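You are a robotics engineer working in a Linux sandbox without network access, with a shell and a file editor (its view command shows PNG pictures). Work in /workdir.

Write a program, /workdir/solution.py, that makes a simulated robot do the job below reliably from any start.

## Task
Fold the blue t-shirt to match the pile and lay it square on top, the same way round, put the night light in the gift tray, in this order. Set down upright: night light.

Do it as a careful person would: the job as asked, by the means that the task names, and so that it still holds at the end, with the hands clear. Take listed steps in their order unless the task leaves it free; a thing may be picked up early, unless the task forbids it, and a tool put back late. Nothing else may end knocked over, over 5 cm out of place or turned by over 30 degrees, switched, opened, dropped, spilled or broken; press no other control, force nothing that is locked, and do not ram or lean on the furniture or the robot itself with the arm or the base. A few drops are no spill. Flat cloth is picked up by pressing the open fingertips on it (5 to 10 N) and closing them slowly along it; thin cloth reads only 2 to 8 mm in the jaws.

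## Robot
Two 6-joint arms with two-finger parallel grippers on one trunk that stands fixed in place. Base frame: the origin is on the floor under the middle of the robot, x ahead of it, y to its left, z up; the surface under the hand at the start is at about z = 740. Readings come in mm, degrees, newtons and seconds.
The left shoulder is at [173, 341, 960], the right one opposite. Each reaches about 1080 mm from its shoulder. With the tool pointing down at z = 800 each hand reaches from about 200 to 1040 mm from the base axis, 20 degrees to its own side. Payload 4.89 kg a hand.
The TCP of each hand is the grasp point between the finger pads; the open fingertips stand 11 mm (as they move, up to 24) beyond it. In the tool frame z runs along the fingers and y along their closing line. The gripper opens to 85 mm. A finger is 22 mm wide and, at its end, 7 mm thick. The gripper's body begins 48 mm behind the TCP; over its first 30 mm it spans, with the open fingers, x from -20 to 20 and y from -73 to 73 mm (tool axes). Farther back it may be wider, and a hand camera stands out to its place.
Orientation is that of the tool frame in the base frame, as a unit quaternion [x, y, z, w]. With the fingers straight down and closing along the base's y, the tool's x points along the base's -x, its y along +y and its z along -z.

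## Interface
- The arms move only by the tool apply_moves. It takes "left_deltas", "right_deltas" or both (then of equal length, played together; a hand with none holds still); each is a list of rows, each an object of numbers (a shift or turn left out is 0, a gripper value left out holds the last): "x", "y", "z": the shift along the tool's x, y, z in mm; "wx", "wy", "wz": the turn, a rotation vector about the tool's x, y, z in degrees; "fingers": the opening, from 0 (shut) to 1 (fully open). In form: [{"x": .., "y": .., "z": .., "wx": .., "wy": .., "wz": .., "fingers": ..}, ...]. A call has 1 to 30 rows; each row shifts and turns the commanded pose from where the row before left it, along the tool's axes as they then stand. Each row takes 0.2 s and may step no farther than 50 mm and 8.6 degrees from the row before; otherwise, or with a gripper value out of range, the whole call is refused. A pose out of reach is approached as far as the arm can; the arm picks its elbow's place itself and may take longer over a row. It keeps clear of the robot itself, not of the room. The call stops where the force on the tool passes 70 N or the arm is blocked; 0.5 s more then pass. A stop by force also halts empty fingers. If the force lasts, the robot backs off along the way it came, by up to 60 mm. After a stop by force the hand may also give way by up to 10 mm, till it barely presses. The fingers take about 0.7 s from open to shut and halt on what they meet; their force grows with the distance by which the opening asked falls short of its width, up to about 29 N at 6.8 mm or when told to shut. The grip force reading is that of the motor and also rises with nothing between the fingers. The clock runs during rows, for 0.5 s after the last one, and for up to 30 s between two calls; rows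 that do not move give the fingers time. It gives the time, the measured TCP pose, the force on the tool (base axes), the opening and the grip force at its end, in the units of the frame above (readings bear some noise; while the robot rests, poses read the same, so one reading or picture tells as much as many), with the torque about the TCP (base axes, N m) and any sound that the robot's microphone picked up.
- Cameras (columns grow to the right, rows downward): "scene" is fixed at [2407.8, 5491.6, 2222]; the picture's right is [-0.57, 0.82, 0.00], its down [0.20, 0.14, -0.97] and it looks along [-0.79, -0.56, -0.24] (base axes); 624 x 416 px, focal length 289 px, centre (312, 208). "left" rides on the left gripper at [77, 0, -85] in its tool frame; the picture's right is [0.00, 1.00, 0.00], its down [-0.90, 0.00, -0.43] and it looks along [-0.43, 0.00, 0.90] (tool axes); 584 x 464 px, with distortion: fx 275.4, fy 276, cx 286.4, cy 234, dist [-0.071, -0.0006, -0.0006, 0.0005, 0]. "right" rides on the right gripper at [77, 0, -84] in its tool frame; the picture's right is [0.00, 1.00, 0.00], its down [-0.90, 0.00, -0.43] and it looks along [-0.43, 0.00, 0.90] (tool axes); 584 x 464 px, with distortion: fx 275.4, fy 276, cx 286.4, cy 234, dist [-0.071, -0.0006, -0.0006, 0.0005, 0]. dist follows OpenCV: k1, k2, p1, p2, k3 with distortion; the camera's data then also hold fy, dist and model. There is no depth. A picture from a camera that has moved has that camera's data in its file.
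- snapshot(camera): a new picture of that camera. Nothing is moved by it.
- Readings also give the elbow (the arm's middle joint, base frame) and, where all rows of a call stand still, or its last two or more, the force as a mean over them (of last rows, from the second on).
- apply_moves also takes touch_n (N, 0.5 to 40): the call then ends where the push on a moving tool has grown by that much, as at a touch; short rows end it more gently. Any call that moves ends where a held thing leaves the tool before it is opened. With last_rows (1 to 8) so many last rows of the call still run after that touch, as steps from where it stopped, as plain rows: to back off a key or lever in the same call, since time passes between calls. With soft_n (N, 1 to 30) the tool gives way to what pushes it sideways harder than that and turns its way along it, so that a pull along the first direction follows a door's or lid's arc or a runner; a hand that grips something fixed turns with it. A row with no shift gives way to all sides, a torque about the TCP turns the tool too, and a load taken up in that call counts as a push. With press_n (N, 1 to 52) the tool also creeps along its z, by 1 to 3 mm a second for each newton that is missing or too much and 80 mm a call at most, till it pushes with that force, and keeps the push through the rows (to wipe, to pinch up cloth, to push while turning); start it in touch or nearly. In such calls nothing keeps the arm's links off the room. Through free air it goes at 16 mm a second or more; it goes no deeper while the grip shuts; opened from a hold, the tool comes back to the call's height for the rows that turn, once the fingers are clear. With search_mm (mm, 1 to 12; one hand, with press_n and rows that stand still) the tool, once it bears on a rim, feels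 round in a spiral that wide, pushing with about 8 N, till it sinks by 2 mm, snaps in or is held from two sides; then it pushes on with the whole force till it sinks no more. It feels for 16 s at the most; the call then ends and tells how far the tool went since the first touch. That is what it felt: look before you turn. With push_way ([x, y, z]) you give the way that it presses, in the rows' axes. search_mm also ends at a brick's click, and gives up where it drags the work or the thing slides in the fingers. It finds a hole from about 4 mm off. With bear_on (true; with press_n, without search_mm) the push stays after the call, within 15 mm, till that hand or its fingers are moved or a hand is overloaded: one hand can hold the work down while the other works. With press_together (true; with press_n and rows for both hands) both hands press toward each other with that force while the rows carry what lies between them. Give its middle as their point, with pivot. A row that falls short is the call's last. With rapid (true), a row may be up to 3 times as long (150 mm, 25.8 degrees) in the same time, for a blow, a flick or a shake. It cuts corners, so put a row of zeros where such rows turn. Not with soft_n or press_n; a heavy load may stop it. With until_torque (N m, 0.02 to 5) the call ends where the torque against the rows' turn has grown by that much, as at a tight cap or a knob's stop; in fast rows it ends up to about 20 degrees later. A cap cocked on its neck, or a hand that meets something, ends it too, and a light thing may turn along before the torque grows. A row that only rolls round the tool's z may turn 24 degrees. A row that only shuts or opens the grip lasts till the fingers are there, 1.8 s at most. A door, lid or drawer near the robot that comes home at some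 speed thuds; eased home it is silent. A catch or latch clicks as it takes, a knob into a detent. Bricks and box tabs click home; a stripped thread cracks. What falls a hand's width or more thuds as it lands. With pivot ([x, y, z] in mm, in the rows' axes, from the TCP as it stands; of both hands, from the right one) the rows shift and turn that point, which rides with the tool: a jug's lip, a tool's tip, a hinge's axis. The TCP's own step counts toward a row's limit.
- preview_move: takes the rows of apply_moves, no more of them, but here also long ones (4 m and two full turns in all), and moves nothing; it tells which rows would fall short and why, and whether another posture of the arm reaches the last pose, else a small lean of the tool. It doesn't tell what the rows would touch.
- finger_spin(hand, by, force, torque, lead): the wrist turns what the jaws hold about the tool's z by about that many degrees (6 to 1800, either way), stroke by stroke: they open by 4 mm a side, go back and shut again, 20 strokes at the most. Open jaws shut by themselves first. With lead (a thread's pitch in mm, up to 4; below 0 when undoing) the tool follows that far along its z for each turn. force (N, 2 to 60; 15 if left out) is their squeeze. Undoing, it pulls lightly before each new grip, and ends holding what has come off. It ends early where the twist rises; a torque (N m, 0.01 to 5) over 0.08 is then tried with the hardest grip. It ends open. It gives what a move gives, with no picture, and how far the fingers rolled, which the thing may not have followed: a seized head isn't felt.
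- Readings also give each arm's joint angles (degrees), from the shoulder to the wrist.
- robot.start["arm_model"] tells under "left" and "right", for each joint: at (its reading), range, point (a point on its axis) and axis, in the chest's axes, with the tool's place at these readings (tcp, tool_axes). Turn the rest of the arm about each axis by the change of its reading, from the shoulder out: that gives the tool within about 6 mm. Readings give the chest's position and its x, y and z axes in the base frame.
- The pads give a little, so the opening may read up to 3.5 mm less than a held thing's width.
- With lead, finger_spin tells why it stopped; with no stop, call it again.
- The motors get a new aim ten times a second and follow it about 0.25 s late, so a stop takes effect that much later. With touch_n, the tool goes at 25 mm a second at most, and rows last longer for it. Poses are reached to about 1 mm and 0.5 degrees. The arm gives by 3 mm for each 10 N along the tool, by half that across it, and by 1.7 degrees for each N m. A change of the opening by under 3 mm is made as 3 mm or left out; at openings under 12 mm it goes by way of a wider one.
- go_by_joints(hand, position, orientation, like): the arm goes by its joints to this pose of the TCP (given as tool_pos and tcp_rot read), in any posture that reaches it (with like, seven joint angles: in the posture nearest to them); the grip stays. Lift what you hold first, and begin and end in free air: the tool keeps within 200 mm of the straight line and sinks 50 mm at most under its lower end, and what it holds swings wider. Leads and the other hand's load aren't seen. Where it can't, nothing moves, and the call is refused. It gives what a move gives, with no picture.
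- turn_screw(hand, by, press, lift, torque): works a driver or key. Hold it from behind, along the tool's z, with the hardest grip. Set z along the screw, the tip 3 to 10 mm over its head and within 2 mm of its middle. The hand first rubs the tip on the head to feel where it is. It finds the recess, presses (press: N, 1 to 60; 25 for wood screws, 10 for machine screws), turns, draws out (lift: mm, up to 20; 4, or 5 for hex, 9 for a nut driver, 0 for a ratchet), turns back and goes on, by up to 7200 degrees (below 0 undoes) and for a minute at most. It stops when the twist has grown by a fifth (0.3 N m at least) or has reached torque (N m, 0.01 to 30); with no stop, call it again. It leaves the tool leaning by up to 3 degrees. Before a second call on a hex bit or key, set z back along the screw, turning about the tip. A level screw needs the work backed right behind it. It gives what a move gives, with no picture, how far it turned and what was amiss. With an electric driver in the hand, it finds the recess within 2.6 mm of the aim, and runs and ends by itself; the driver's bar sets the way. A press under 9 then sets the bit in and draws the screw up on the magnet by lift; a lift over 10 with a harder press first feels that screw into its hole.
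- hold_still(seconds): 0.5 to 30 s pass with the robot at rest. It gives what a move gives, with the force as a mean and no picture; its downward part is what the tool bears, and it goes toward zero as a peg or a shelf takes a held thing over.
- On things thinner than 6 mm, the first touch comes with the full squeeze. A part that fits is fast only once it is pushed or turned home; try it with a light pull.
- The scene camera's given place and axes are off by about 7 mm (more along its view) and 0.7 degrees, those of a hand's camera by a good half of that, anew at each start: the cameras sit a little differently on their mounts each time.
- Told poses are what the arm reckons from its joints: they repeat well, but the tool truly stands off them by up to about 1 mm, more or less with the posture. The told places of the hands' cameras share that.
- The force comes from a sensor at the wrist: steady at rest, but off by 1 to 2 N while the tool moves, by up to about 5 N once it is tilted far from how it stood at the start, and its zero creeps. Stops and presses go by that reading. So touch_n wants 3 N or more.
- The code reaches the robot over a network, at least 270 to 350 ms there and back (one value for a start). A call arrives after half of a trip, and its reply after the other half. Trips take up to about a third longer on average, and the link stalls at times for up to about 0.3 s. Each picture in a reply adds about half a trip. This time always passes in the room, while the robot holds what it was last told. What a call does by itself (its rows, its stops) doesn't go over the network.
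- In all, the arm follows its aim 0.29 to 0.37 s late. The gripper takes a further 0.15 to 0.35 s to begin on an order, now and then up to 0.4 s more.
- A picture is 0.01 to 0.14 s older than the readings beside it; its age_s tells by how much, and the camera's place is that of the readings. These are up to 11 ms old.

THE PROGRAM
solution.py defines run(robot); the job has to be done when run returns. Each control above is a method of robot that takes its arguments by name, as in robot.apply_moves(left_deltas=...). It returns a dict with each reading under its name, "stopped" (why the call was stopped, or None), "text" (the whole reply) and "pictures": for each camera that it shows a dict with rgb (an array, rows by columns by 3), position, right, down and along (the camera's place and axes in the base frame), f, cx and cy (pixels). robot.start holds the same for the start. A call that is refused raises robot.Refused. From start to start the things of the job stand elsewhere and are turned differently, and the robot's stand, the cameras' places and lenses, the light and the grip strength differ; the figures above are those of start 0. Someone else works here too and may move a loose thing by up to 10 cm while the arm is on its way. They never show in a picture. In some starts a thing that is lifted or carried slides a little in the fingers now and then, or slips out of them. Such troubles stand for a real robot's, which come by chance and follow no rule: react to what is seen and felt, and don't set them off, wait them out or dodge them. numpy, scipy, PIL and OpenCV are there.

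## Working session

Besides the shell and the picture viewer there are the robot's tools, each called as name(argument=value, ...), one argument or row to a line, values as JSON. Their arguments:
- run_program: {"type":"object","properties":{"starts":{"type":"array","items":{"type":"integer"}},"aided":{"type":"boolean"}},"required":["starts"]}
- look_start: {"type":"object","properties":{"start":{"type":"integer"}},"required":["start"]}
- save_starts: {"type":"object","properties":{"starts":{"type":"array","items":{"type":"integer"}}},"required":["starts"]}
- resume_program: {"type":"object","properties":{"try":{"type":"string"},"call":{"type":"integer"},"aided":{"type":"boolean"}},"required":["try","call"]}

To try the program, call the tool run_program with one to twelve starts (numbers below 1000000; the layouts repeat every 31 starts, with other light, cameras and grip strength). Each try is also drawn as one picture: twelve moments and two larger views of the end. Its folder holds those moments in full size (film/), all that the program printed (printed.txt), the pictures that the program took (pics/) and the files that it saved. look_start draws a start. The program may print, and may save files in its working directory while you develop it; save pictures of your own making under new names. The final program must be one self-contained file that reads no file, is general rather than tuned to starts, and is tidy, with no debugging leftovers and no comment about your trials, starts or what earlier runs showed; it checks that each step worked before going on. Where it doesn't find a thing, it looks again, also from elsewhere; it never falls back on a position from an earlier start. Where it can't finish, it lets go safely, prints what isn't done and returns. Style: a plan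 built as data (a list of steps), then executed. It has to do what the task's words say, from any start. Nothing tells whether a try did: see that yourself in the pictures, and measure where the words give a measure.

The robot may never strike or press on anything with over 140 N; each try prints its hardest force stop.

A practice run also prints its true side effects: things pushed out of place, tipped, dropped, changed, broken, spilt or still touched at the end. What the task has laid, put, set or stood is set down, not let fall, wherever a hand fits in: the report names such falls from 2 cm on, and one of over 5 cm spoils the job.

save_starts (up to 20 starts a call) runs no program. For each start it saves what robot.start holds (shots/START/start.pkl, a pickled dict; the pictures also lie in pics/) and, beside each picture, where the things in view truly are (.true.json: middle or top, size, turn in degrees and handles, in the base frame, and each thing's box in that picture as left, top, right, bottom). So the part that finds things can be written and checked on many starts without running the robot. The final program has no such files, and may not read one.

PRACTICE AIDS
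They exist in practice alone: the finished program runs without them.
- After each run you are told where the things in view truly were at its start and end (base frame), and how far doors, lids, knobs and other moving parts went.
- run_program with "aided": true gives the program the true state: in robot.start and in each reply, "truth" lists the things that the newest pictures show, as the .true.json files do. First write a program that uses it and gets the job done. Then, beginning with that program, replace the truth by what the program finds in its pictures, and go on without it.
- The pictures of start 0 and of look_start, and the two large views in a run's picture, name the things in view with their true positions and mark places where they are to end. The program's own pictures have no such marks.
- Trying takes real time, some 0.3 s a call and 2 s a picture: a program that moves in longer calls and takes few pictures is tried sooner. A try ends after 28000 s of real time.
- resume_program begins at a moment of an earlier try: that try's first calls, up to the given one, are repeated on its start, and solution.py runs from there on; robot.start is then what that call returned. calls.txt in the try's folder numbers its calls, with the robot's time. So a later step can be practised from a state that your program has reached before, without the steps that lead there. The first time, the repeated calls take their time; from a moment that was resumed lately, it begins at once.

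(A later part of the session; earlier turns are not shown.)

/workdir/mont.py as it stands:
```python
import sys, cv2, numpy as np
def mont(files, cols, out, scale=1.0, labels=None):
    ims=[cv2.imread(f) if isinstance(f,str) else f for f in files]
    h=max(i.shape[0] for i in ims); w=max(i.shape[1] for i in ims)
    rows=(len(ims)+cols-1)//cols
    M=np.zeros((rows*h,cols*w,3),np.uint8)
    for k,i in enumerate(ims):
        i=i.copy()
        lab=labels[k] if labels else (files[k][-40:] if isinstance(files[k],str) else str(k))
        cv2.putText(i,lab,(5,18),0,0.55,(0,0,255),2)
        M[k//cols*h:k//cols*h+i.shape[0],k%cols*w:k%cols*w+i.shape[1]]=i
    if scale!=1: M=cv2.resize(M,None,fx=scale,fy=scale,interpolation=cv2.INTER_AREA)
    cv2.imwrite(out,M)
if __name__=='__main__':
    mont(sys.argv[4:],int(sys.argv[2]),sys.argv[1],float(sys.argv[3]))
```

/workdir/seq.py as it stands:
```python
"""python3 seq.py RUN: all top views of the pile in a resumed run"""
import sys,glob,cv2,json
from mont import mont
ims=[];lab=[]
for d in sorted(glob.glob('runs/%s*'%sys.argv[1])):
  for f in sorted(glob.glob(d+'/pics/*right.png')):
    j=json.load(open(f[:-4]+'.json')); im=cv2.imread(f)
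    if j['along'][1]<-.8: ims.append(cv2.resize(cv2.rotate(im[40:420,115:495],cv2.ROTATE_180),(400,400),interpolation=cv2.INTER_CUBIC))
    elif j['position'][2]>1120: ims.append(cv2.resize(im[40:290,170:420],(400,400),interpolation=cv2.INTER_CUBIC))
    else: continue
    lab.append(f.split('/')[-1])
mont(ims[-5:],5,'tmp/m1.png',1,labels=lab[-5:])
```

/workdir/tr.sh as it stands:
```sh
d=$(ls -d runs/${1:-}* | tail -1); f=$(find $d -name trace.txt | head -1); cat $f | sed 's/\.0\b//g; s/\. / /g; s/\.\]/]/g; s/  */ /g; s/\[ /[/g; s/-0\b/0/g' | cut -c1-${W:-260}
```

```bash
cd /workdir; W=300 bash tr.sh 033 | sed 's/ r *[0-9]* / /; s/<<module>//; s/stopped in row.*/STOP/' | grep -v -E "look<|rise<|PILE"; python3 seq.py 033
```

```text
 left short 0 inward -57 lean 64
 276 <module><_run_code | L [651 -483 867] F[1 1 2] w84.8 g0 
 60 61 810 every row is in reach
 66 61 814 every row is in reach
 72 61 817 every row is in reach
 78 61 820 left hand would fall short: row 1 (row 1: joint 3 at its end (1 is at the shoulder); short by 7 mm and 0 degrees; no clear posture reaches the last pose from here)
 84 61 824 left hand would fall short: row 1 (row 1: joint 3 at its end (1 is at the shoulder); short by 15 mm and 1 degrees; no clear posture reaches the last pose from here)
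 90 61 827 left hand would fall short: row 1 (row 1: joint 3 at its end (1 is at the shoulder); short by 21 mm and 1 degrees; no clear posture reaches the last pose from here)
 96 61 831 left hand would fall short: row 1 (row 1: joint 3 at its end (1 is at the shoulder); short by 27 mm and 1 degrees; no clear posture reaches the last pose from here)
 284.2 park | L [477 430 1014] F[0 0 0] w84.8 g0 
 left short 74 inward -59 lean 61
 left short 62 inward -58 lean 61
 left short 52 inward -58 lean 61
 left short 0 inward -58 lean 65
 left short 0 inward -58 lean 61
 290.5 smooth | L [638 -500 802] F[1 1 2] w0 g15 | R [639 -634 800] F[0 -1 2] w0 g17 
 291.9 pushes<bear_down | L [639 -500 802] F[1 1 2] w0 g16 | R [639 -634 801] F[0 -1 2] w0 g17 
 293.1 shift<bear_down | L [638 -500 800] F[-1 1 3] w0 g15 | R [639 -634 798] F[0 -1 3] w0 g17 
 294.6 pushes<bear_down | L [638 -500 799] F[-1 1 2] w0 g15 | R [639 -634 798] F[0 -1 3] w0 g16 
 295.8 shift<bear_down | L [639 -500 798] F[0 1 3] w0 g15 | R [639 -634 796] F[1 -1 3] w0 g17 
 297.2 pushes<bear_down | L [639 -500 798] F[0 1 3] w0 g14 | R [639 -634 796] F[1 -1 3] w0 g17 
 298.5 shift<bear_down | L [638 -500 796] F[0 1 4] w0 g16 | R [639 -634 795] F[1 -1 4] w0 g16 
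 300 pushes<bear_down | L [638 -500 796] F[0 1 4] w0 g15 | R [639 -634 795] F[1 -1 4] w0 g17 
 301.2 shift<bear_down | L [638 -500 795] F[0 1 5] w0 g15 | R [639 -634 794] F[1 -1 5] w0 g17 
 302.7 pushes<bear_down | L [638 -500 795] F[0 1 5] w0 g15 | R [639 -634 794] F[1 -1 5] w0 g17 
 303.9 shift<bear_down | L [638 -499 795] F[0 1 6] w0 g15 | R [639 -634 793] F[1 -1 6] w0 g17 
 305.3 pushes<bear_down | L [638 -499 795] F[0 1 6] w0 g16 | R [639 -634 793] F[1 -1 6] w0 g17 
 306.5 shift<bear_down | L [639 -500 795] F[0 2 7] w0 g15 | R [639 -634 793] F[1 -1 6] w0 g16 
 307.9 pushes<bear_down | L [639 -500 795] F[0 1 7] w0 g15 | R [639 -634 793] F[1 -1 6] w0 g17 
 309.7 shift<smooth | L [638 -481 793] F[0 -2 4] w0 g15 | R [640 -651 793] F[0 2 5] w0 g16 
 316.5 park<smooth | L [478 429 1018] F[0 0 0] w85.2 g0 
 322.6 smooth | R [548 -605 797] F[0 0 0] w70 g0 
 325.8 smooth | R [549 -607 784] F[0 0 3] w70.3 g1 {'touch_n': 5} STOP
 329.1 smooth | R [549 -530 797] F[0 0 0] w70 g0 
 331.8 smooth | R [548 -531 785] F[0 0 3] w70.3 g0 {'touch_n': 5} STOP
 on pile [-2.2 2.3] excess -10 8 turn 0
 TRUTH {'centre': [599, -568, 794], 'corners': [[722, -666, 786], [713, -469, 786], [504, -463, 797], [501, -666, 787]], 'top_z': 814, 'own_corners': [[727, -509, 791], [718, -612, 789], [578, -549, 786], [575, -575, 792]], 'lies_open': 0.26, 'neck': [702, -576, 796]}
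 ring 0 0
 341.8 side_views | R [612 -418 840] F[-2 -1 -2] w84.8 g0 
```

View /workdir/tmp/m1.png

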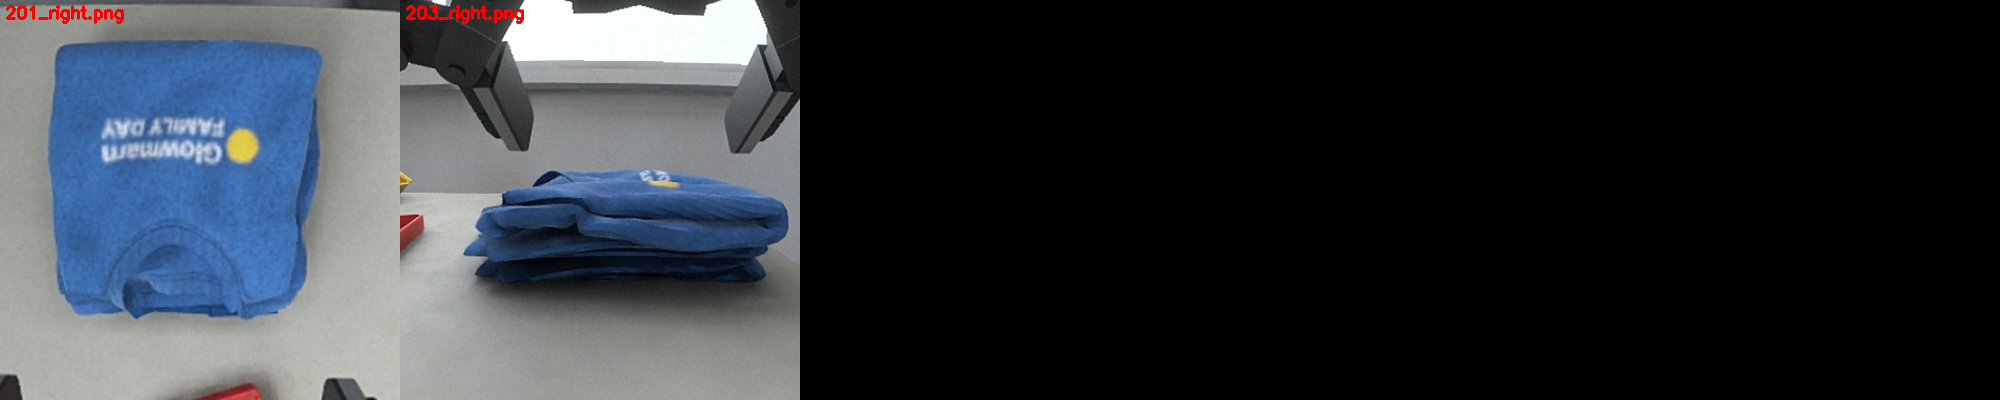

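```bash
cd /workdir; ls; wc -l src/*.py; cat build.sh; cat src/a_base.py
```

```text
__pycache__
build.sh
dry.py
dry2.py
e1.py
e2.py
e3.py
e4.py
e5.py
e6.py
e7.py
ed.py
ends.py
ev.py
fin.py
last.sh
lastpics.py
lib.py
mont.py
off.py
offl.py
pick.py
pics
runs
seq.py
shots
show.py
solution.py
src
start0
t1.py
t2.py
t3.py
t4.py
t5.py
t6.py
t7.py
t8.py
t9.py
tab.py
tmp
tr.sh
viz.py
x1.py
x2.py
x3.py
x4.py
x5.py
x6.py
x7.py
x8.py
zoom.py
  285 src/a_base.py
  236 src/b_vision.py
  157 src/c_job.py
  340 src/d_cloth.py
   44 src/dev.py
  264 src/e_light.py
    3 src/t_survey.py
 1329 total
cd /workdir; cat src/a_base.py src/b_vision.py src/c_job.py src/d_cloth.py src/e_light.py src/dev.py $1 > solution.py; python3 -m py_compile solution.py
"""Fold the t-shirt onto its pile, then stand the night light in the gift tray.

Lengths are in mm, angles in degrees, places in the base frame. A hand's place is that of its shut
fingertips. Everything is measured with the two hand cameras.
"""
from dataclasses import dataclass

import cv2
import numpy as np
from scipy.optimize import least_squares, minimize
from scipy.spatial import cKDTree
from scipy.spatial.transform import Rotation

HANDS = ("left", "right")
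SIDE = {"left": 1, "right": -1}
OTHER = {"left": "right", "right": "left"}
UP = np.array([0.0, 0.0, 1.0])


class Trouble(Exception):
    """A step did not go as it should."""


class Slip(Trouble):
    """A hand lost what it held."""


# ---------------------------------------------------------------- geometry

def unit(vector):
    return vector / np.linalg.norm(vector)


def heading(vector):
    return np.degrees(np.arctan2(vector[1], vector[0]))


def toward(angle):
    return np.array([np.cos(np.radians(angle)), np.sin(np.radians(angle)), 0.0])


def wrap(angle, period=360.0):
    return (angle + period / 2) % period - period / 2


def at_height(point, z):
    return np.array([point[0], point[1], z])


def apart(a, b):
    """Distance on the table."""
    return np.hypot(a[0] - b[0], a[1] - b[1])


def pointing_down(yaw):
    """Tool orientation with the fingers down, closing across the direction yaw."""
    return Rotation.from_euler("z", yaw, degrees=True) * Rotation.from_quat([0, 1, 0, 0])


def leaned(rotation, lean, direction):
    """The orientation with the fingertips swung toward a direction."""
    return Rotation.from_rotvec(toward(direction - 90) * lean, degrees=True) * rotation


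@dataclass
class Frame:
    """Axes on the table: u along the heading, v to its left."""
    origin: np.ndarray
    heading: float

    @property
    def u(self):
        return toward(self.heading)

    @property
    def v(self):
        return toward(self.heading + 90)

    def point(self, u, v, up=0.0):
        return self.origin + u * self.u + v * self.v + up * UP

    def local(self, points):
        offsets = np.asarray(points)[..., :2] - self.origin[:2]
        return np.stack([offsets @ self.u[:2], offsets @ self.v[:2]], axis=-1)


# ---------------------------------------------------------------- the arms

TIP = 23.0                      # from the TCP to the shut fingertips
FINGER = 7.0                    # a fingertip's thickness
JAWS, EMPTY = 85.0, 0.7         # the widest opening, and the most that shut jaws read with nothing in them
UPPER_ARM, FOREARM, WRIST_ASIDE, WRIST_LINK, WRIST_TO_TIP = 425.0, 392.0, 134.0, 100.0, 242.0 + TIP
SHOULDER = {hand: np.array([60.0, 420.0 * SIDE[hand], 960.0]) for hand in HANDS}
EASY_STRETCH, FULL_STRETCH = 790.0, 810.0
LEANS = np.arange(0.0, 76.0)
PARKED = {hand: (np.array([480.0, 430.0 * SIDE[hand], 1020.0]), pointing_down(0)) for hand in HANDS}


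def wrist(hand, tip, along):
    """The three wrist joints for a tool (or several) that points along the given way."""
    third = tip - along * WRIST_TO_TIP
    x, y = (third - SHOULDER[hand]).T[:2]
    bearing = np.arctan2(y, x) + SIDE[hand] * np.arcsin(WRIST_ASIDE / np.maximum(np.hypot(x, y), WRIST_ASIDE))
    ahead = np.stack([np.cos(bearing), np.sin(bearing), 0 * bearing], axis=-1)
    link = UP * np.sum(along * ahead, axis=-1, keepdims=True) - ahead * along[..., 2:]
    second = third - WRIST_LINK * link / np.linalg.norm(link, axis=-1, keepdims=True)
    return second + WRIST_ASIDE * SIDE[hand] * np.cross(UP, ahead), second, third


def stretch(hand, tip, along):
    """How far the arm has to stretch from its shoulder to its wrist."""
    return np.linalg.norm(wrist(hand, tip, along)[0] - SHOULDER[hand], axis=-1)


def least_lean(hand, tip, rotation, direction):
    """The least lean toward a direction that brings a place within easy reach, and the stretch then."""
    swings = Rotation.from_rotvec(np.outer(LEANS, toward(direction - 90)), degrees=True)
    stretches = stretch(hand, tip, swings.apply(rotation.apply(UP)))
    best = np.argmin(np.maximum(stretches, EASY_STRETCH))
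    return LEANS[best], stretches[best]


def within_reach(hand, tip, rotation, direction=None):
    direction = heading(tip - SHOULDER[hand]) if direction is None else direction
    return leaned(rotation, least_lean(hand, tip, rotation, direction)[0], direction)


def reachable(hand, tip, rotation, limit=FULL_STRETCH):
    return least_lean(hand, tip, rotation, heading(tip - SHOULDER[hand]))[1] <= limit


def arm_balls(hand, tip, rotation):
    """Centres and radii of balls that cover arm, wrist, gripper and camera."""
    x, y, z = rotation.as_matrix().T
    first, second, third = wrist(hand, tip, z)
    span = np.linalg.norm(first - SHOULDER[hand])
    line = (first - SHOULDER[hand]) / span
    foot = min((span ** 2 + UPPER_ARM ** 2 - FOREARM ** 2) / (2 * span), UPPER_ARM)
    elbow = SHOULDER[hand] + line * foot + unit(UP - line * line[2]) * np.sqrt(UPPER_ARM ** 2 - foot ** 2)
    aside = (second - first) * 1.1
    parts = [(SHOULDER[hand] + aside, elbow + aside, 60), (elbow, first, 48), (first, second, 46), (second, third, 46), (third - 20 * z, tip - 110 * z, 46),
             (tip - 80 * z - 50 * y, tip - 80 * z + 50 * y, 24), (tip - 10 * z, tip - 60 * z, 26),
             (tip - 115 * z, tip - 115 * z + 80 * x, 28)]
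    return np.concatenate([np.linspace(a, b, 9) for a, b, _ in parts]), np.repeat([r for _, _, r in parts], 9)


def gap_between_arms(poses):
    (left, left_radii), (right, right_radii) = (arm_balls(hand, *poses[hand]) for hand in HANDS)
    return np.min(np.linalg.norm(left[:, None] - right, axis=2) - left_radii[:, None] - right_radii)


def blend(start, end, share):
    turn = (start[1].inv() * end[1]).as_rotvec()
    return start[0] + (end[0] - start[0]) * share, start[1] * Rotation.from_rotvec(turn * share)


def divide(start, end, step, turn):
    """Even steps that take the hands in end there together."""
    count = max(max(np.linalg.norm(end[hand][0] - start[hand][0]) / step,
                    np.degrees((start[hand][1].inv() * end[hand][1]).magnitude()) / turn) for hand in end)
    count = max(int(np.ceil(count - 1e-6)), 1)
    return [{hand: blend(start[hand], end[hand], (k + 1) / count) for hand in end} for k in range(count)]


def row_between(start, end):
    shift = end[0] - end[1].apply(UP * TIP) - start[0] + start[1].apply(UP * TIP)
    values = [*start[1].inv().apply(shift), *(start[1].inv() * end[1]).as_rotvec(degrees=True)]
    return dict(zip(("x", "y", "z", "wx", "wy", "wz"), map(float, values)))


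class Arms:
    """Moves the hands through fingertip poses, within reach and clear of each other."""

    def __init__(self, robot):
        self.robot = robot
        self.readings = dict(robot.start)
        self.pressed_in = dict.fromkeys(HANDS, 0.0)
        self.holding = set()

    def pose(self, hand):
        rotation = Rotation.from_quat(self.readings[hand + "_tcp_rot"])
        return np.array(self.readings[hand + "_tool_pos"]) + rotation.apply(UP * TIP), rotation

    def width(self, hand):
        return self.readings[hand + "_grip_width"]

    def play(self, rows, **options):
        """Plays rows ({hand: rows}); tells why they were stopped, if they were."""
        for first in range(0, len(next(iter(rows.values()))), 30):
            part = {hand + "_deltas": own[first:first + 30] for hand, own in rows.items()}
            try:
                reply = self.robot.apply_moves(**part, **options)
            except self.robot.Refused as refusal:
                raise Trouble(f"a move was refused: {refusal}") from refusal
            self.readings.update(reply)
            trace(self, rows, options)  #DEV
            if reply["stopped"]:
                return reply["stopped"]
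        return None

    def route(self, ways, step):
        """The rows for ways ({hand: poses}) and the poses in which they end."""
        poses = {hand: self.pose(hand) for hand in HANDS}
        poses = {hand: (tip - UP * self.pressed_in[hand], rotation) for hand, (tip, rotation) in poses.items()}
        aims, rows = dict(poses), {hand: [] for hand in ways}
        for goals in zip(*ways.values()):
            for aims in divide(aims, dict(zip(ways, goals)), step, 7.5):
                leaning = {hand: (tip, within_reach(hand, tip, rotation)) for hand, (tip, rotation) in aims.items()}
                for following in divide(poses, leaning, step + 1, 8.4):
                    for hand, (tip, rotation) in following.items():
                        if stretch(hand, tip, rotation.apply(UP)) > FULL_STRETCH:
                            raise Trouble(f"the way is out of the {hand} hand's reach")
                        rows[hand].append(row_between(poses[hand], (tip, rotation)))
                    before = gap_between_arms(poses)
                    poses.update(following)
                    if gap_between_arms(poses) < min(22, before):
                        raise Trouble("the arms would meet")
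        return rows, poses

    def move(self, ways, step=45.0, opening=None, **options):
        """Takes the hands along ways ({hand: poses}). With touch_n, tells whether a touch ended the move."""
        rows, ends = self.route(ways, step)
        for hand in ways:
            self.pressed_in[hand] = 0.0
            if opening is not None:
                rows[hand][0]["fingers"] = opening / JAWS
        stopped = self.play(rows, **options)
        lost = {hand for hand in self.holding if self.width(hand) < EMPTY}
        if lost:
            self.holding -= lost
            raise Slip(f"the {' and '.join(sorted(lost))} hand lost its hold")
        if stopped and "left the tool" in stopped and not self.holding:
            return self.move({hand: way[-1:] for hand, way in ways.items()}, step, **options)
        if stopped and "touch_n" in options:
            return True
        if stopped:
            raise Trouble(stopped)
        if any(np.linalg.norm(self.pose(hand)[0] - ends[hand][0]) > 12 for hand in ways):
            raise Trouble("a hand fell short of its aim")
        return False

    def shift(self, shifts, **options):
        """Moves the hands by {hand: shift}."""
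        poses = {hand: self.pose(hand) for hand in shifts}
        return self.move({hand: [(tip + shifts[hand], rotation)] for hand, (tip, rotation) in poses.items()}, **options)

    def bear_down(self, force):
        """Lowers both hands in small steps till each bears on what is under it with that force."""
        def pushes():
            self.play({hand: [{}] * 2 for hand in HANDS})
            return np.array([self.readings[hand + "_ft_force"][2] for hand in HANDS])

        free, missing = pushes(), np.full(2, force)
        for _ in range(12):
            self.shift(dict(zip(HANDS, np.outer(missing, -UP) * 0.55)))
            missing = force - pushes() + free
            if np.abs(missing).max() < 0.8:
                return
        raise Trouble("the hands find nothing firm to bear on")

    def set_jaws(self, hands, opening):
        if opening > 0:
            self.holding -= set(hands)
        self.play({hand: [{"fingers": opening / JAWS}] for hand in hands})

    def press(self, rows, force):
        """Plays rows while the fingertips press on what is under them."""
        stopped = self.play(rows, press_n=force)
        self.pressed_in.update(dict.fromkeys(rows, 0.3 * force))
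        if stopped:
            raise Trouble(stopped)

    def rise(self, hands, z):
        """Lifts the hands straight up to a height, unless they are higher."""
        poses = {hand: self.pose(hand) for hand in hands}
        low = {hand: [(at_height(tip, z), rotation)] for hand, (tip, rotation) in poses.items() if tip[2] < z - 5}
        if low:
            self.move(low)

    def park(self, hands=HANDS):
        away = {hand: [PARKED[hand]] for hand in hands
                if np.linalg.norm(self.pose(hand)[0] - PARKED[hand][0]) > 10}
        if away:
            self.move(away, opening=JAWS)
```

```bash
cd /workdir; cat src/b_vision.py
```

```text
# ---------------------------------------------------------------- pictures

CAMERA_ON_TOOL = np.array([77.0, 0.0, -85.0 - TIP])
CLEAR_SIGHT = np.array([-0.18, 0.0, 0.984])     # middle of the view beside the fingers, in tool axes
CELL = 1.5
CHART_X, CHART_Y = np.arange(250.0, 1250.0, CELL), np.arange(-900.0, 900.0, CELL)


def blueness(rgb):
    red, _, blue = np.moveaxis(rgb, -1, 0)
    return (blue - red) / (rgb.sum(axis=-1) + 30) / 0.08


def redness(rgb):
    red, green, blue = np.moveaxis(rgb, -1, 0)
    return (red - green - np.abs(green - blue)) / (rgb.sum(axis=-1) + 30) / 0.16


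def yellowness(rgb):
    red, green, blue = np.moveaxis(rgb, -1, 0)
    return (np.minimum(red, green) - blue) / (rgb.sum(axis=-1) + 30) / 0.19


class View:
    """A hand camera's picture. mount is the camera's turn and shift from its told place."""

    def __init__(self, hand, picture, mount):
        self.hand, self.mount = hand, mount
        self.rgb = cv2.GaussianBlur(np.asarray(picture["rgb"], np.float32), (0, 0), 0.7)
        self.told_place = np.array(picture["position"], float)
        self.told_axes = np.array([picture[axis] for axis in ("right", "down", "along")], float).T
        self.lens = np.array([[picture["f"], 0, picture["cx"]],
                              [0, picture.get("fy", picture["f"]), picture["cy"]], [0, 0, 1]])
        self.distortion = np.array(picture.get("dist", np.zeros(5)), float)
        self.clear = self._not_behind_fingers()

    def _not_behind_fingers(self):
        brightness = self.rgb.max(axis=2)
        hidden = (brightness < 0.55 * np.percentile(brightness, 80)) & (blueness(self.rgb) < 1)
        hidden[:int(self.lens[1, 2]) + 15] = False
        hidden = cv2.morphologyEx(hidden.astype(np.uint8), cv2.MORPH_OPEN, np.ones((5, 5), np.uint8))
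        return 1.0 - cv2.dilate(hidden, np.ones((9, 9), np.uint8)).astype(np.float32)

    def pose(self, mount=None):
        mount = self.mount if mount is None else mount
        return (self.told_place + self.told_axes @ mount[3:],
                self.told_axes @ Rotation.from_rotvec(mount[:3], degrees=True).as_matrix())

    def rays_to(self, points):
        """Rays to points, in the camera's axes."""
        place, axes = self.pose()
        return (points - place) @ axes

    def rays_at(self, pixels):
        flat = cv2.undistortPoints(np.reshape(pixels, (-1, 1, 2)).astype(float), self.lens, self.distortion)
        return np.c_[flat.reshape(-1, 2), np.ones(len(flat))]

    def land(self, rays, z, mount=None):
        """Where rays meet the level z."""
        place, axes = self.pose(mount)
        ways = rays @ axes.T
        return place + ways * (z - place[2]) / ways[:, 2:]

    def sample(self, image, points):
        """An image's values at a grid of points; zero outside the picture."""
        x, y, depth = np.moveaxis(self.rays_to(points), -1, 0)
        x, y = x / np.maximum(depth, 1), y / np.maximum(depth, 1)
        k1, k2, p1, p2, k3 = self.distortion
        r2 = x * x + y * y
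        gain = 1 + r2 * (k1 + r2 * (k2 + r2 * k3))
        columns = self.lens[0, 2] + self.lens[0, 0] * (x * gain + 2 * p1 * x * y + p2 * (r2 + 2 * x * x))
        rows = self.lens[1, 2] + self.lens[1, 1] * (y * gain + 2 * p2 * x * y + p1 * (r2 + 2 * y * y))
        columns = np.where((depth > 1) & (r2 < 3.5), columns, -9)
        return cv2.remap(image, columns.astype(np.float32), rows.astype(np.float32), cv2.INTER_LINEAR)


@dataclass
class Patch:
    """A patch of one colour, as seen from above."""
    outline: np.ndarray
    visible: np.ndarray         # for each point of the outline: is it a true edge, not that of the view?
    middle: np.ndarray
    area: float

    @property
    def whole(self):
        return self.visible.mean() > 0.97

    def distance(self, point):
        """From the patch to a point; negative inside."""
        outline = self.outline[:, :2].astype(np.float32)
        return -cv2.pointPolygonTest(outline, (float(point[0]), float(point[1])), True)


def patches(views, colour, z, areas):
    """The patches of a colour that views show on the level z, of an area between two bounds."""
    grid = np.stack(np.broadcast_arrays(CHART_X[None], CHART_Y[:, None], z), axis=-1)
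    votes, count = np.zeros(grid.shape[:2]), np.zeros(grid.shape[:2])
    for view in views:
        seen = view.sample(view.clear, grid) > 0.99
        votes += seen * np.clip(view.sample(colour(view.rgb), grid), 0, 2)
        count += seen
    unseen = cv2.dilate((count == 0).astype(np.uint8), np.ones((7, 7), np.uint8))
    mask = cv2.morphologyEx((votes > count).astype(np.uint8), cv2.MORPH_OPEN, np.ones((3, 3), np.uint8))
    found = []
    for contour in cv2.findContours(mask, cv2.RETR_EXTERNAL, cv2.CHAIN_APPROX_NONE)[0]:
        moments = cv2.moments(contour)
        if areas[0] < moments["m00"] * CELL ** 2 < areas[1]:
            columns, rows = contour[:, 0].T
            middle = grid[0, 0] + np.array([moments["m10"], moments["m01"], 0]) / moments["m00"] * CELL
            found.append(Patch(grid[rows, columns], unseen[rows, columns] == 0, middle, moments["m00"] * CELL ** 2))
    return found


def nearest(found, point, within):
    return min((patch for patch in found if apart(patch.middle, point) < within),
               key=lambda patch: apart(patch.middle, point), default=None)


def fit_mounts(edges, z):
    """The cameras' mounts with which all views of one outline on the level z agree.

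    edges lists (view, rays to the outline, the outline's normals). Also gives the share that agrees.
    """
    spread = np.array(([0.5] * 3 + [4.0] * 3) * 2)

    def mounts(guess):
        return dict(zip(HANDS, (guess[:6], guess[6:])))

    def landed(guess):
        return [view.land(rays, z, mounts(guess)[view.hand])[:, :2] for view, rays, _ in edges]

    def misfits(guess):
        points = landed(guess)
        across = [np.sum((points[a][own] - points[b][their]) * edges[b][2][their], axis=1) / 5
                  for a, b, own, their in pairs]
        return np.concatenate(across + [guess / spread])

    guess = np.zeros(12)
    for radius in (35, 20, 10, 5, 4):
        points, pairs, agreeing = landed(guess), [], [np.zeros(len(rays), bool) for _, rays, _ in edges]
        for b, tree in enumerate(map(cKDTree, points)):
            for a in set(range(len(edges))) - {b}:
                distance, their = tree.query(points[a])
                own = (distance < radius) & (np.sum(edges[a][2] * edges[b][2][their], axis=1) > 0.9)
                pairs.append((a, b, own, their[own]))
                agreeing[a] |= own
        guess = least_squares(misfits, guess, loss="soft_l1", x_scale=spread, max_nfev=8).x
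    return mounts(guess), min(own.mean() for own in agreeing)


def edge_of(view, patch):
    """Rays to a patch's visible edge, and the edge's normals."""
    tangents = np.roll(patch.outline, 5, axis=0) - np.roll(patch.outline, -5, axis=0)
    normals = np.cross(tangents, UP)[:, :2] / (np.linalg.norm(tangents, axis=1, keepdims=True) + 1e-9)
    return view, view.rays_to(patch.outline[patch.visible][::3]), normals[patch.visible][::3]


def level_of(views, middle, levels):
    """The level on which two views of the print on a folded shirt agree best."""
    def agreement(z):
        span = np.arange(-70.0, 70.0, CELL)
        grid = np.stack(np.broadcast_arrays(middle[0] + span[None], middle[1] + span[:, None], z), axis=-1)
        first, second = (view.sample(view.rgb[..., 0].copy(), grid).ravel() for view in views)
        return np.corrcoef(first, second)[0, 1]
    return max(levels, key=agreement)


def border(points, axis, sign, start, end):
    """The outermost line of an outline (local points) on one side of an axis, between start and end across it."""
    across = points[:, 1 - axis]
    bands = np.linspace(start, end, max(int((end - start) / 10), 1) + 1)
    extremes = [np.max(sign * points[(across >= low) & (across <= high), axis], initial=-np.inf)
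                for low, high in zip(bands, bands[1:])]
    if not np.isfinite(np.median(extremes)):
        raise Trouble("the cloth has not the shape it should have")
    return sign * np.median(extremes)


@dataclass
class Box:
    """A rectangle round a patch, and the patch's outline in its frame."""
    frame: Frame
    length: float
    width: float
    outline: np.ndarray = None


def box_along(patch, angle):
    """The rectangle round a patch whose u axis has a given heading."""
    frame = Frame(patch.middle, angle)
    points = frame.local(patch.outline)
    low, high = points.min(axis=0), points.max(axis=0)
    return Box(Frame(frame.point(*(low + high) / 2), angle), *(high - low), points - (low + high) / 2)


def box_round(patch, rough_heading):
    """The tightest rectangle round a patch, its u axis the one nearest to rough_heading."""
    angle = cv2.minAreaRect(patch.outline[:, :2].astype(np.float32))[2]
    return box_along(patch, rough_heading + wrap(angle - rough_heading, 90))


def tapered_box(patch, rough_heading):
    """The rectangle round a patch whose sides need not be parallel, along its middle line."""
    box = box_round(patch, rough_heading)
    points, reach = box.frame.local(patch.outline), 0.3 * box.length
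    near, far = (np.mean([border(points, 1, side, u - 20, u + 20) for side in (1, -1)]) for u in (-reach, reach))
    return box_along(patch, box.frame.heading + heading((2 * reach, far - near)))


def mirror_line(patch):
    """The heading of the line through a patch's middle about which it is most nearly symmetric."""
    tree = cKDTree(patch.outline[:, :2])

    def misfit(angle):
        frame = Frame(patch.middle, angle)
        points = patch.outline[::6]
        mirrored = points - 2 * frame.local(points)[:, 1:] * frame.v
        return np.minimum(tree.query(mirrored[:, :2])[0], 20).mean()

    rough = min(np.arange(-90.0, 90.0, 2.0), key=misfit)
    return min(rough + np.arange(-2.0, 2.0, 0.1), key=misfit)


def collar_end(view, box):
    """+1 or -1: the end of a folded shirt's u axis at which the dark ring of the collar shows."""
    def ring(sign):
        u, v = np.meshgrid(sign * (box.length / 2 - np.arange(25.0, 115.0, CELL)), np.arange(-75.0, 75.0, CELL))
        rgb = view.sample(view.rgb, box.frame.point(u[..., None], v[..., None]))
        shade = cv2.GaussianBlur(np.log(rgb[..., 2] + 1), (0, 0), 1.5)
        lines = cv2.morphologyEx(shade, cv2.MORPH_BLACKHAT, np.ones((13, 13), np.uint8))
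        printed = cv2.dilate((blueness(rgb) < 1.5).astype(np.uint8), np.ones((17, 17), np.uint8))
        return np.percentile(lines * (printed == 0), 94)
    trace_text(f"ring {ring(1):.4f} {ring(-1):.4f}")  #DEV
    return max((1, -1), key=ring)
```

```bash
cd /workdir; cat src/c_job.py
```

```text
# ---------------------------------------------------------------- looking

TABLE = 740.0
CLOTH_LEVEL, PACK_LEVEL = TABLE + 3, TABLE + 14
FLAT_AREAS, FOLDED_AREAS = (70e3, 300e3), (25e3, 70e3)
SURVEYS = [(560.0, 240.0, 1180.0), (640.0, 380.0, 1150.0), (480.0, 160.0, 1220.0)]


@dataclass
class Shirt:
    """The shirt before it is halved. Its frame has the origin in the middle of the hem and heads for the collar."""
    frame: Frame
    length: float
    half_width: float
    sleeve_tip: np.ndarray
    open_outline: np.ndarray    # in its frame

    @property
    def middle(self):
        return self.frame.point(self.length / 2, 0, CLOTH_LEVEL - TABLE)


class Job:
    """What is known of the table, and the means to look at it."""

    def __init__(self, robot):
        self.robot = robot
        self.arms = Arms(robot)
        self.mounts = {hand: np.zeros(6) for hand in HANDS}
        self.shirt = self.pile = self.pack = self.light = self.tray = None
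        self.flaws = []

    def photo(self, hand):
        return View(hand, self.robot.snapshot(camera=hand)["pictures"][hand], self.mounts[hand])

    def overviews(self):
        """Pairs of pictures of the whole table, from one place after another."""
        for x, y, z in SURVEYS:
            self.arms.rise(HANDS, TABLE + 150)
            self.arms.move({hand: [(np.array([x, y * SIDE[hand], z]), pointing_down(0))] for hand in HANDS},
                           opening=JAWS)
            yield [self.photo(hand) for hand in HANDS]

    def look(self, hand, target, distance, yaw=0.0, slant=0.0):
        """A picture of a place, from as nearly above it as the hand can get (at least slant from that)."""
        for slant in np.arange(slant, 55.0, 2.0):
            sight = leaned(pointing_down(0), slant, heading(target - SHOULDER[hand])).apply(UP)
            rotation = Rotation.align_vectors(sight, pointing_down(yaw).apply(CLEAR_SIGHT))[0] * pointing_down(yaw)
            tip = target - sight * distance - rotation.apply(CAMERA_ON_TOOL)
            if stretch(hand, tip, rotation.apply(UP)) < EASY_STRETCH - 10:
                break
        self.arms.rise(HANDS, TABLE + 130)
        self.arms.park([OTHER[hand]])
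        self.arms.move({hand: [(tip, rotation)]}, opening=JAWS)
        return self.photo(hand)

    def find(self, what, colour, place, areas, distance, hand=None):
        """The whole patch of a thing near a place (whose z is its level), and the view that shows it."""
        hand = hand or nearer_hand(place)
        for farther, turn in ((1.0, 0), (1.15, 0), (1.3, 30), (1.3, -30)):
            view = self.look(hand, place, distance * farther, -SIDE[hand] * turn)
            patch = nearest(patches([view], colour, place[2], areas), place, 200)
            if patch and patch.whole:
                return patch, view
            if patch:
                place = patch.middle
        raise Trouble(f"the {what} is not to be seen")


def nearer_hand(place):
    return "left" if place[1] > 0 else "right"


def survey(job):
    """Finds shirt and pile, and learns from several views of the flat shirt how the cameras sit."""
    for views in job.overviews():
        shirts = patches(views, blueness, CLOTH_LEVEL, FLAT_AREAS)
        piles = [patch for patch in patches(views, blueness, TABLE + 30, FOLDED_AREAS) if patch.whole]
        if shirts and piles:
            break
    else:
        raise Trouble("the shirt or its pile is not to be seen")
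    middle = max(shirts, key=lambda patch: patch.area).middle
    pile = min(piles, key=lambda patch: apart(patch.middle, middle)).middle
    for hand in HANDS:
        views += [job.look(hand, middle, distance, -SIDE[hand] * yaw) for yaw, distance in ((70, 480), (150, 380))]
    seen = [(view, nearest(patches([view], blueness, CLOTH_LEVEL, FLAT_AREAS), middle, 200)) for view in views]
    mounts, agreeing = fit_mounts([edge_of(view, patch) for view, patch in seen if patch], CLOTH_LEVEL)
    trace_text(f"mounts {mounts} agreeing {agreeing:.2f}")  #DEV
    if agreeing < 0.6:
        raise Trouble("the views of the shirt do not agree")
    job.mounts = mounts
    job.pile = measure_pile(job, pile)
    job.shirt = measure_open_shirt(job, middle)


def measure_open_shirt(job, place):
    patch, _ = job.find("shirt", blueness, place, FLAT_AREAS, 620)
    frame = Frame(at_height(patch.middle, TABLE), mirror_line(patch))
    points = frame.local(patch.outline)
    if points[np.argmax(points[:, 1]), 0] < 0:
        frame, points = Frame(frame.origin, frame.heading + 180), -points
    hem = border(points, 0, -1, -100, 100)
    left, right = (border(points, 1, side, hem + 30, hem + 200) for side in (1, -1))
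    frame = Frame(frame.point(hem, (left + right) / 2), frame.heading)
    points = frame.local(patch.outline)
    trace_text(f"{frame} {points[:, 0].max()} {(left - right) / 2} {np.abs(points[np.argmax(np.abs(points[:, 1]))])}")  #DEV
    return Shirt(frame, points[:, 0].max(), (left - right) / 2, np.abs(points[np.argmax(np.abs(points[:, 1]))]), points)


def fit_outline(shirt, outline):
    """The frame in which most of an outline lies on that of the open shirt."""
    tree = cKDTree(shirt.open_outline)

    def frame(guess):
        return Frame(shirt.frame.point(*guess[:2]), shirt.frame.heading + guess[2])

    def misfits(guess):
        return tree.query(frame(guess).local(outline[::4]))[0]

    best = min(((u, v, 0) for u in range(-120, 121, 10) for v in range(-120, 121, 10)),
               key=lambda guess: np.minimum(misfits(guess), 20).mean())
    for scale in (8, 2):
        best = minimize(lambda guess: np.minimum(misfits(guess), scale).mean(), best, method="Nelder-Mead",
                        options={"initial_simplex": best + np.diag([4, 4, 1, 0])[:, :3], "xatol": 0.05}).x
    return frame(best)


def shirt_outline(job):
    return job.find("shirt", blueness, job.shirt.middle, FLAT_AREAS, 620)[0].outline


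def measure_box(job, what, place, areas, distance, rough_heading):
    patch, view = job.find(what, blueness, place, areas, distance)
    box = tapered_box(patch, rough_heading)
    trace_text(f"{what} {box.frame} {box.length:.0f} x {box.width:.0f} fill {patch.area / box.length / box.width:.2f}")  #DEV
    return box


def pile_box(patch, top, rough_heading):
    box = box_round(patch, rough_heading)
    return Box(Frame(at_height(box.frame.origin, top), box.frame.heading), box.length, box.width)


def measure_pile(job, place):
    """The box round the pile, on the level of its top and heading for the collar."""
    hand = nearer_hand(place)
    aside = job.look(hand, place, 380, slant=30)
    patch, above = job.find("pile", blueness, place, FOLDED_AREAS, 380, hand)
    top = level_of([aside, above], patch.middle, TABLE + np.arange(10.0, 130.0))
    patch = nearest(patches([above], blueness, top - 14, FOLDED_AREAS), patch.middle, 100) or patch
    box = max((pile_box(patch, top, rough) for rough in (0, 90)), key=lambda box: box.length)
    box = pile_box(patch, top, box.frame.heading if collar_end(above, box) > 0 else wrap(box.frame.heading + 180))
    trace_text(f"pile {box}")  #DEV
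    return box
```

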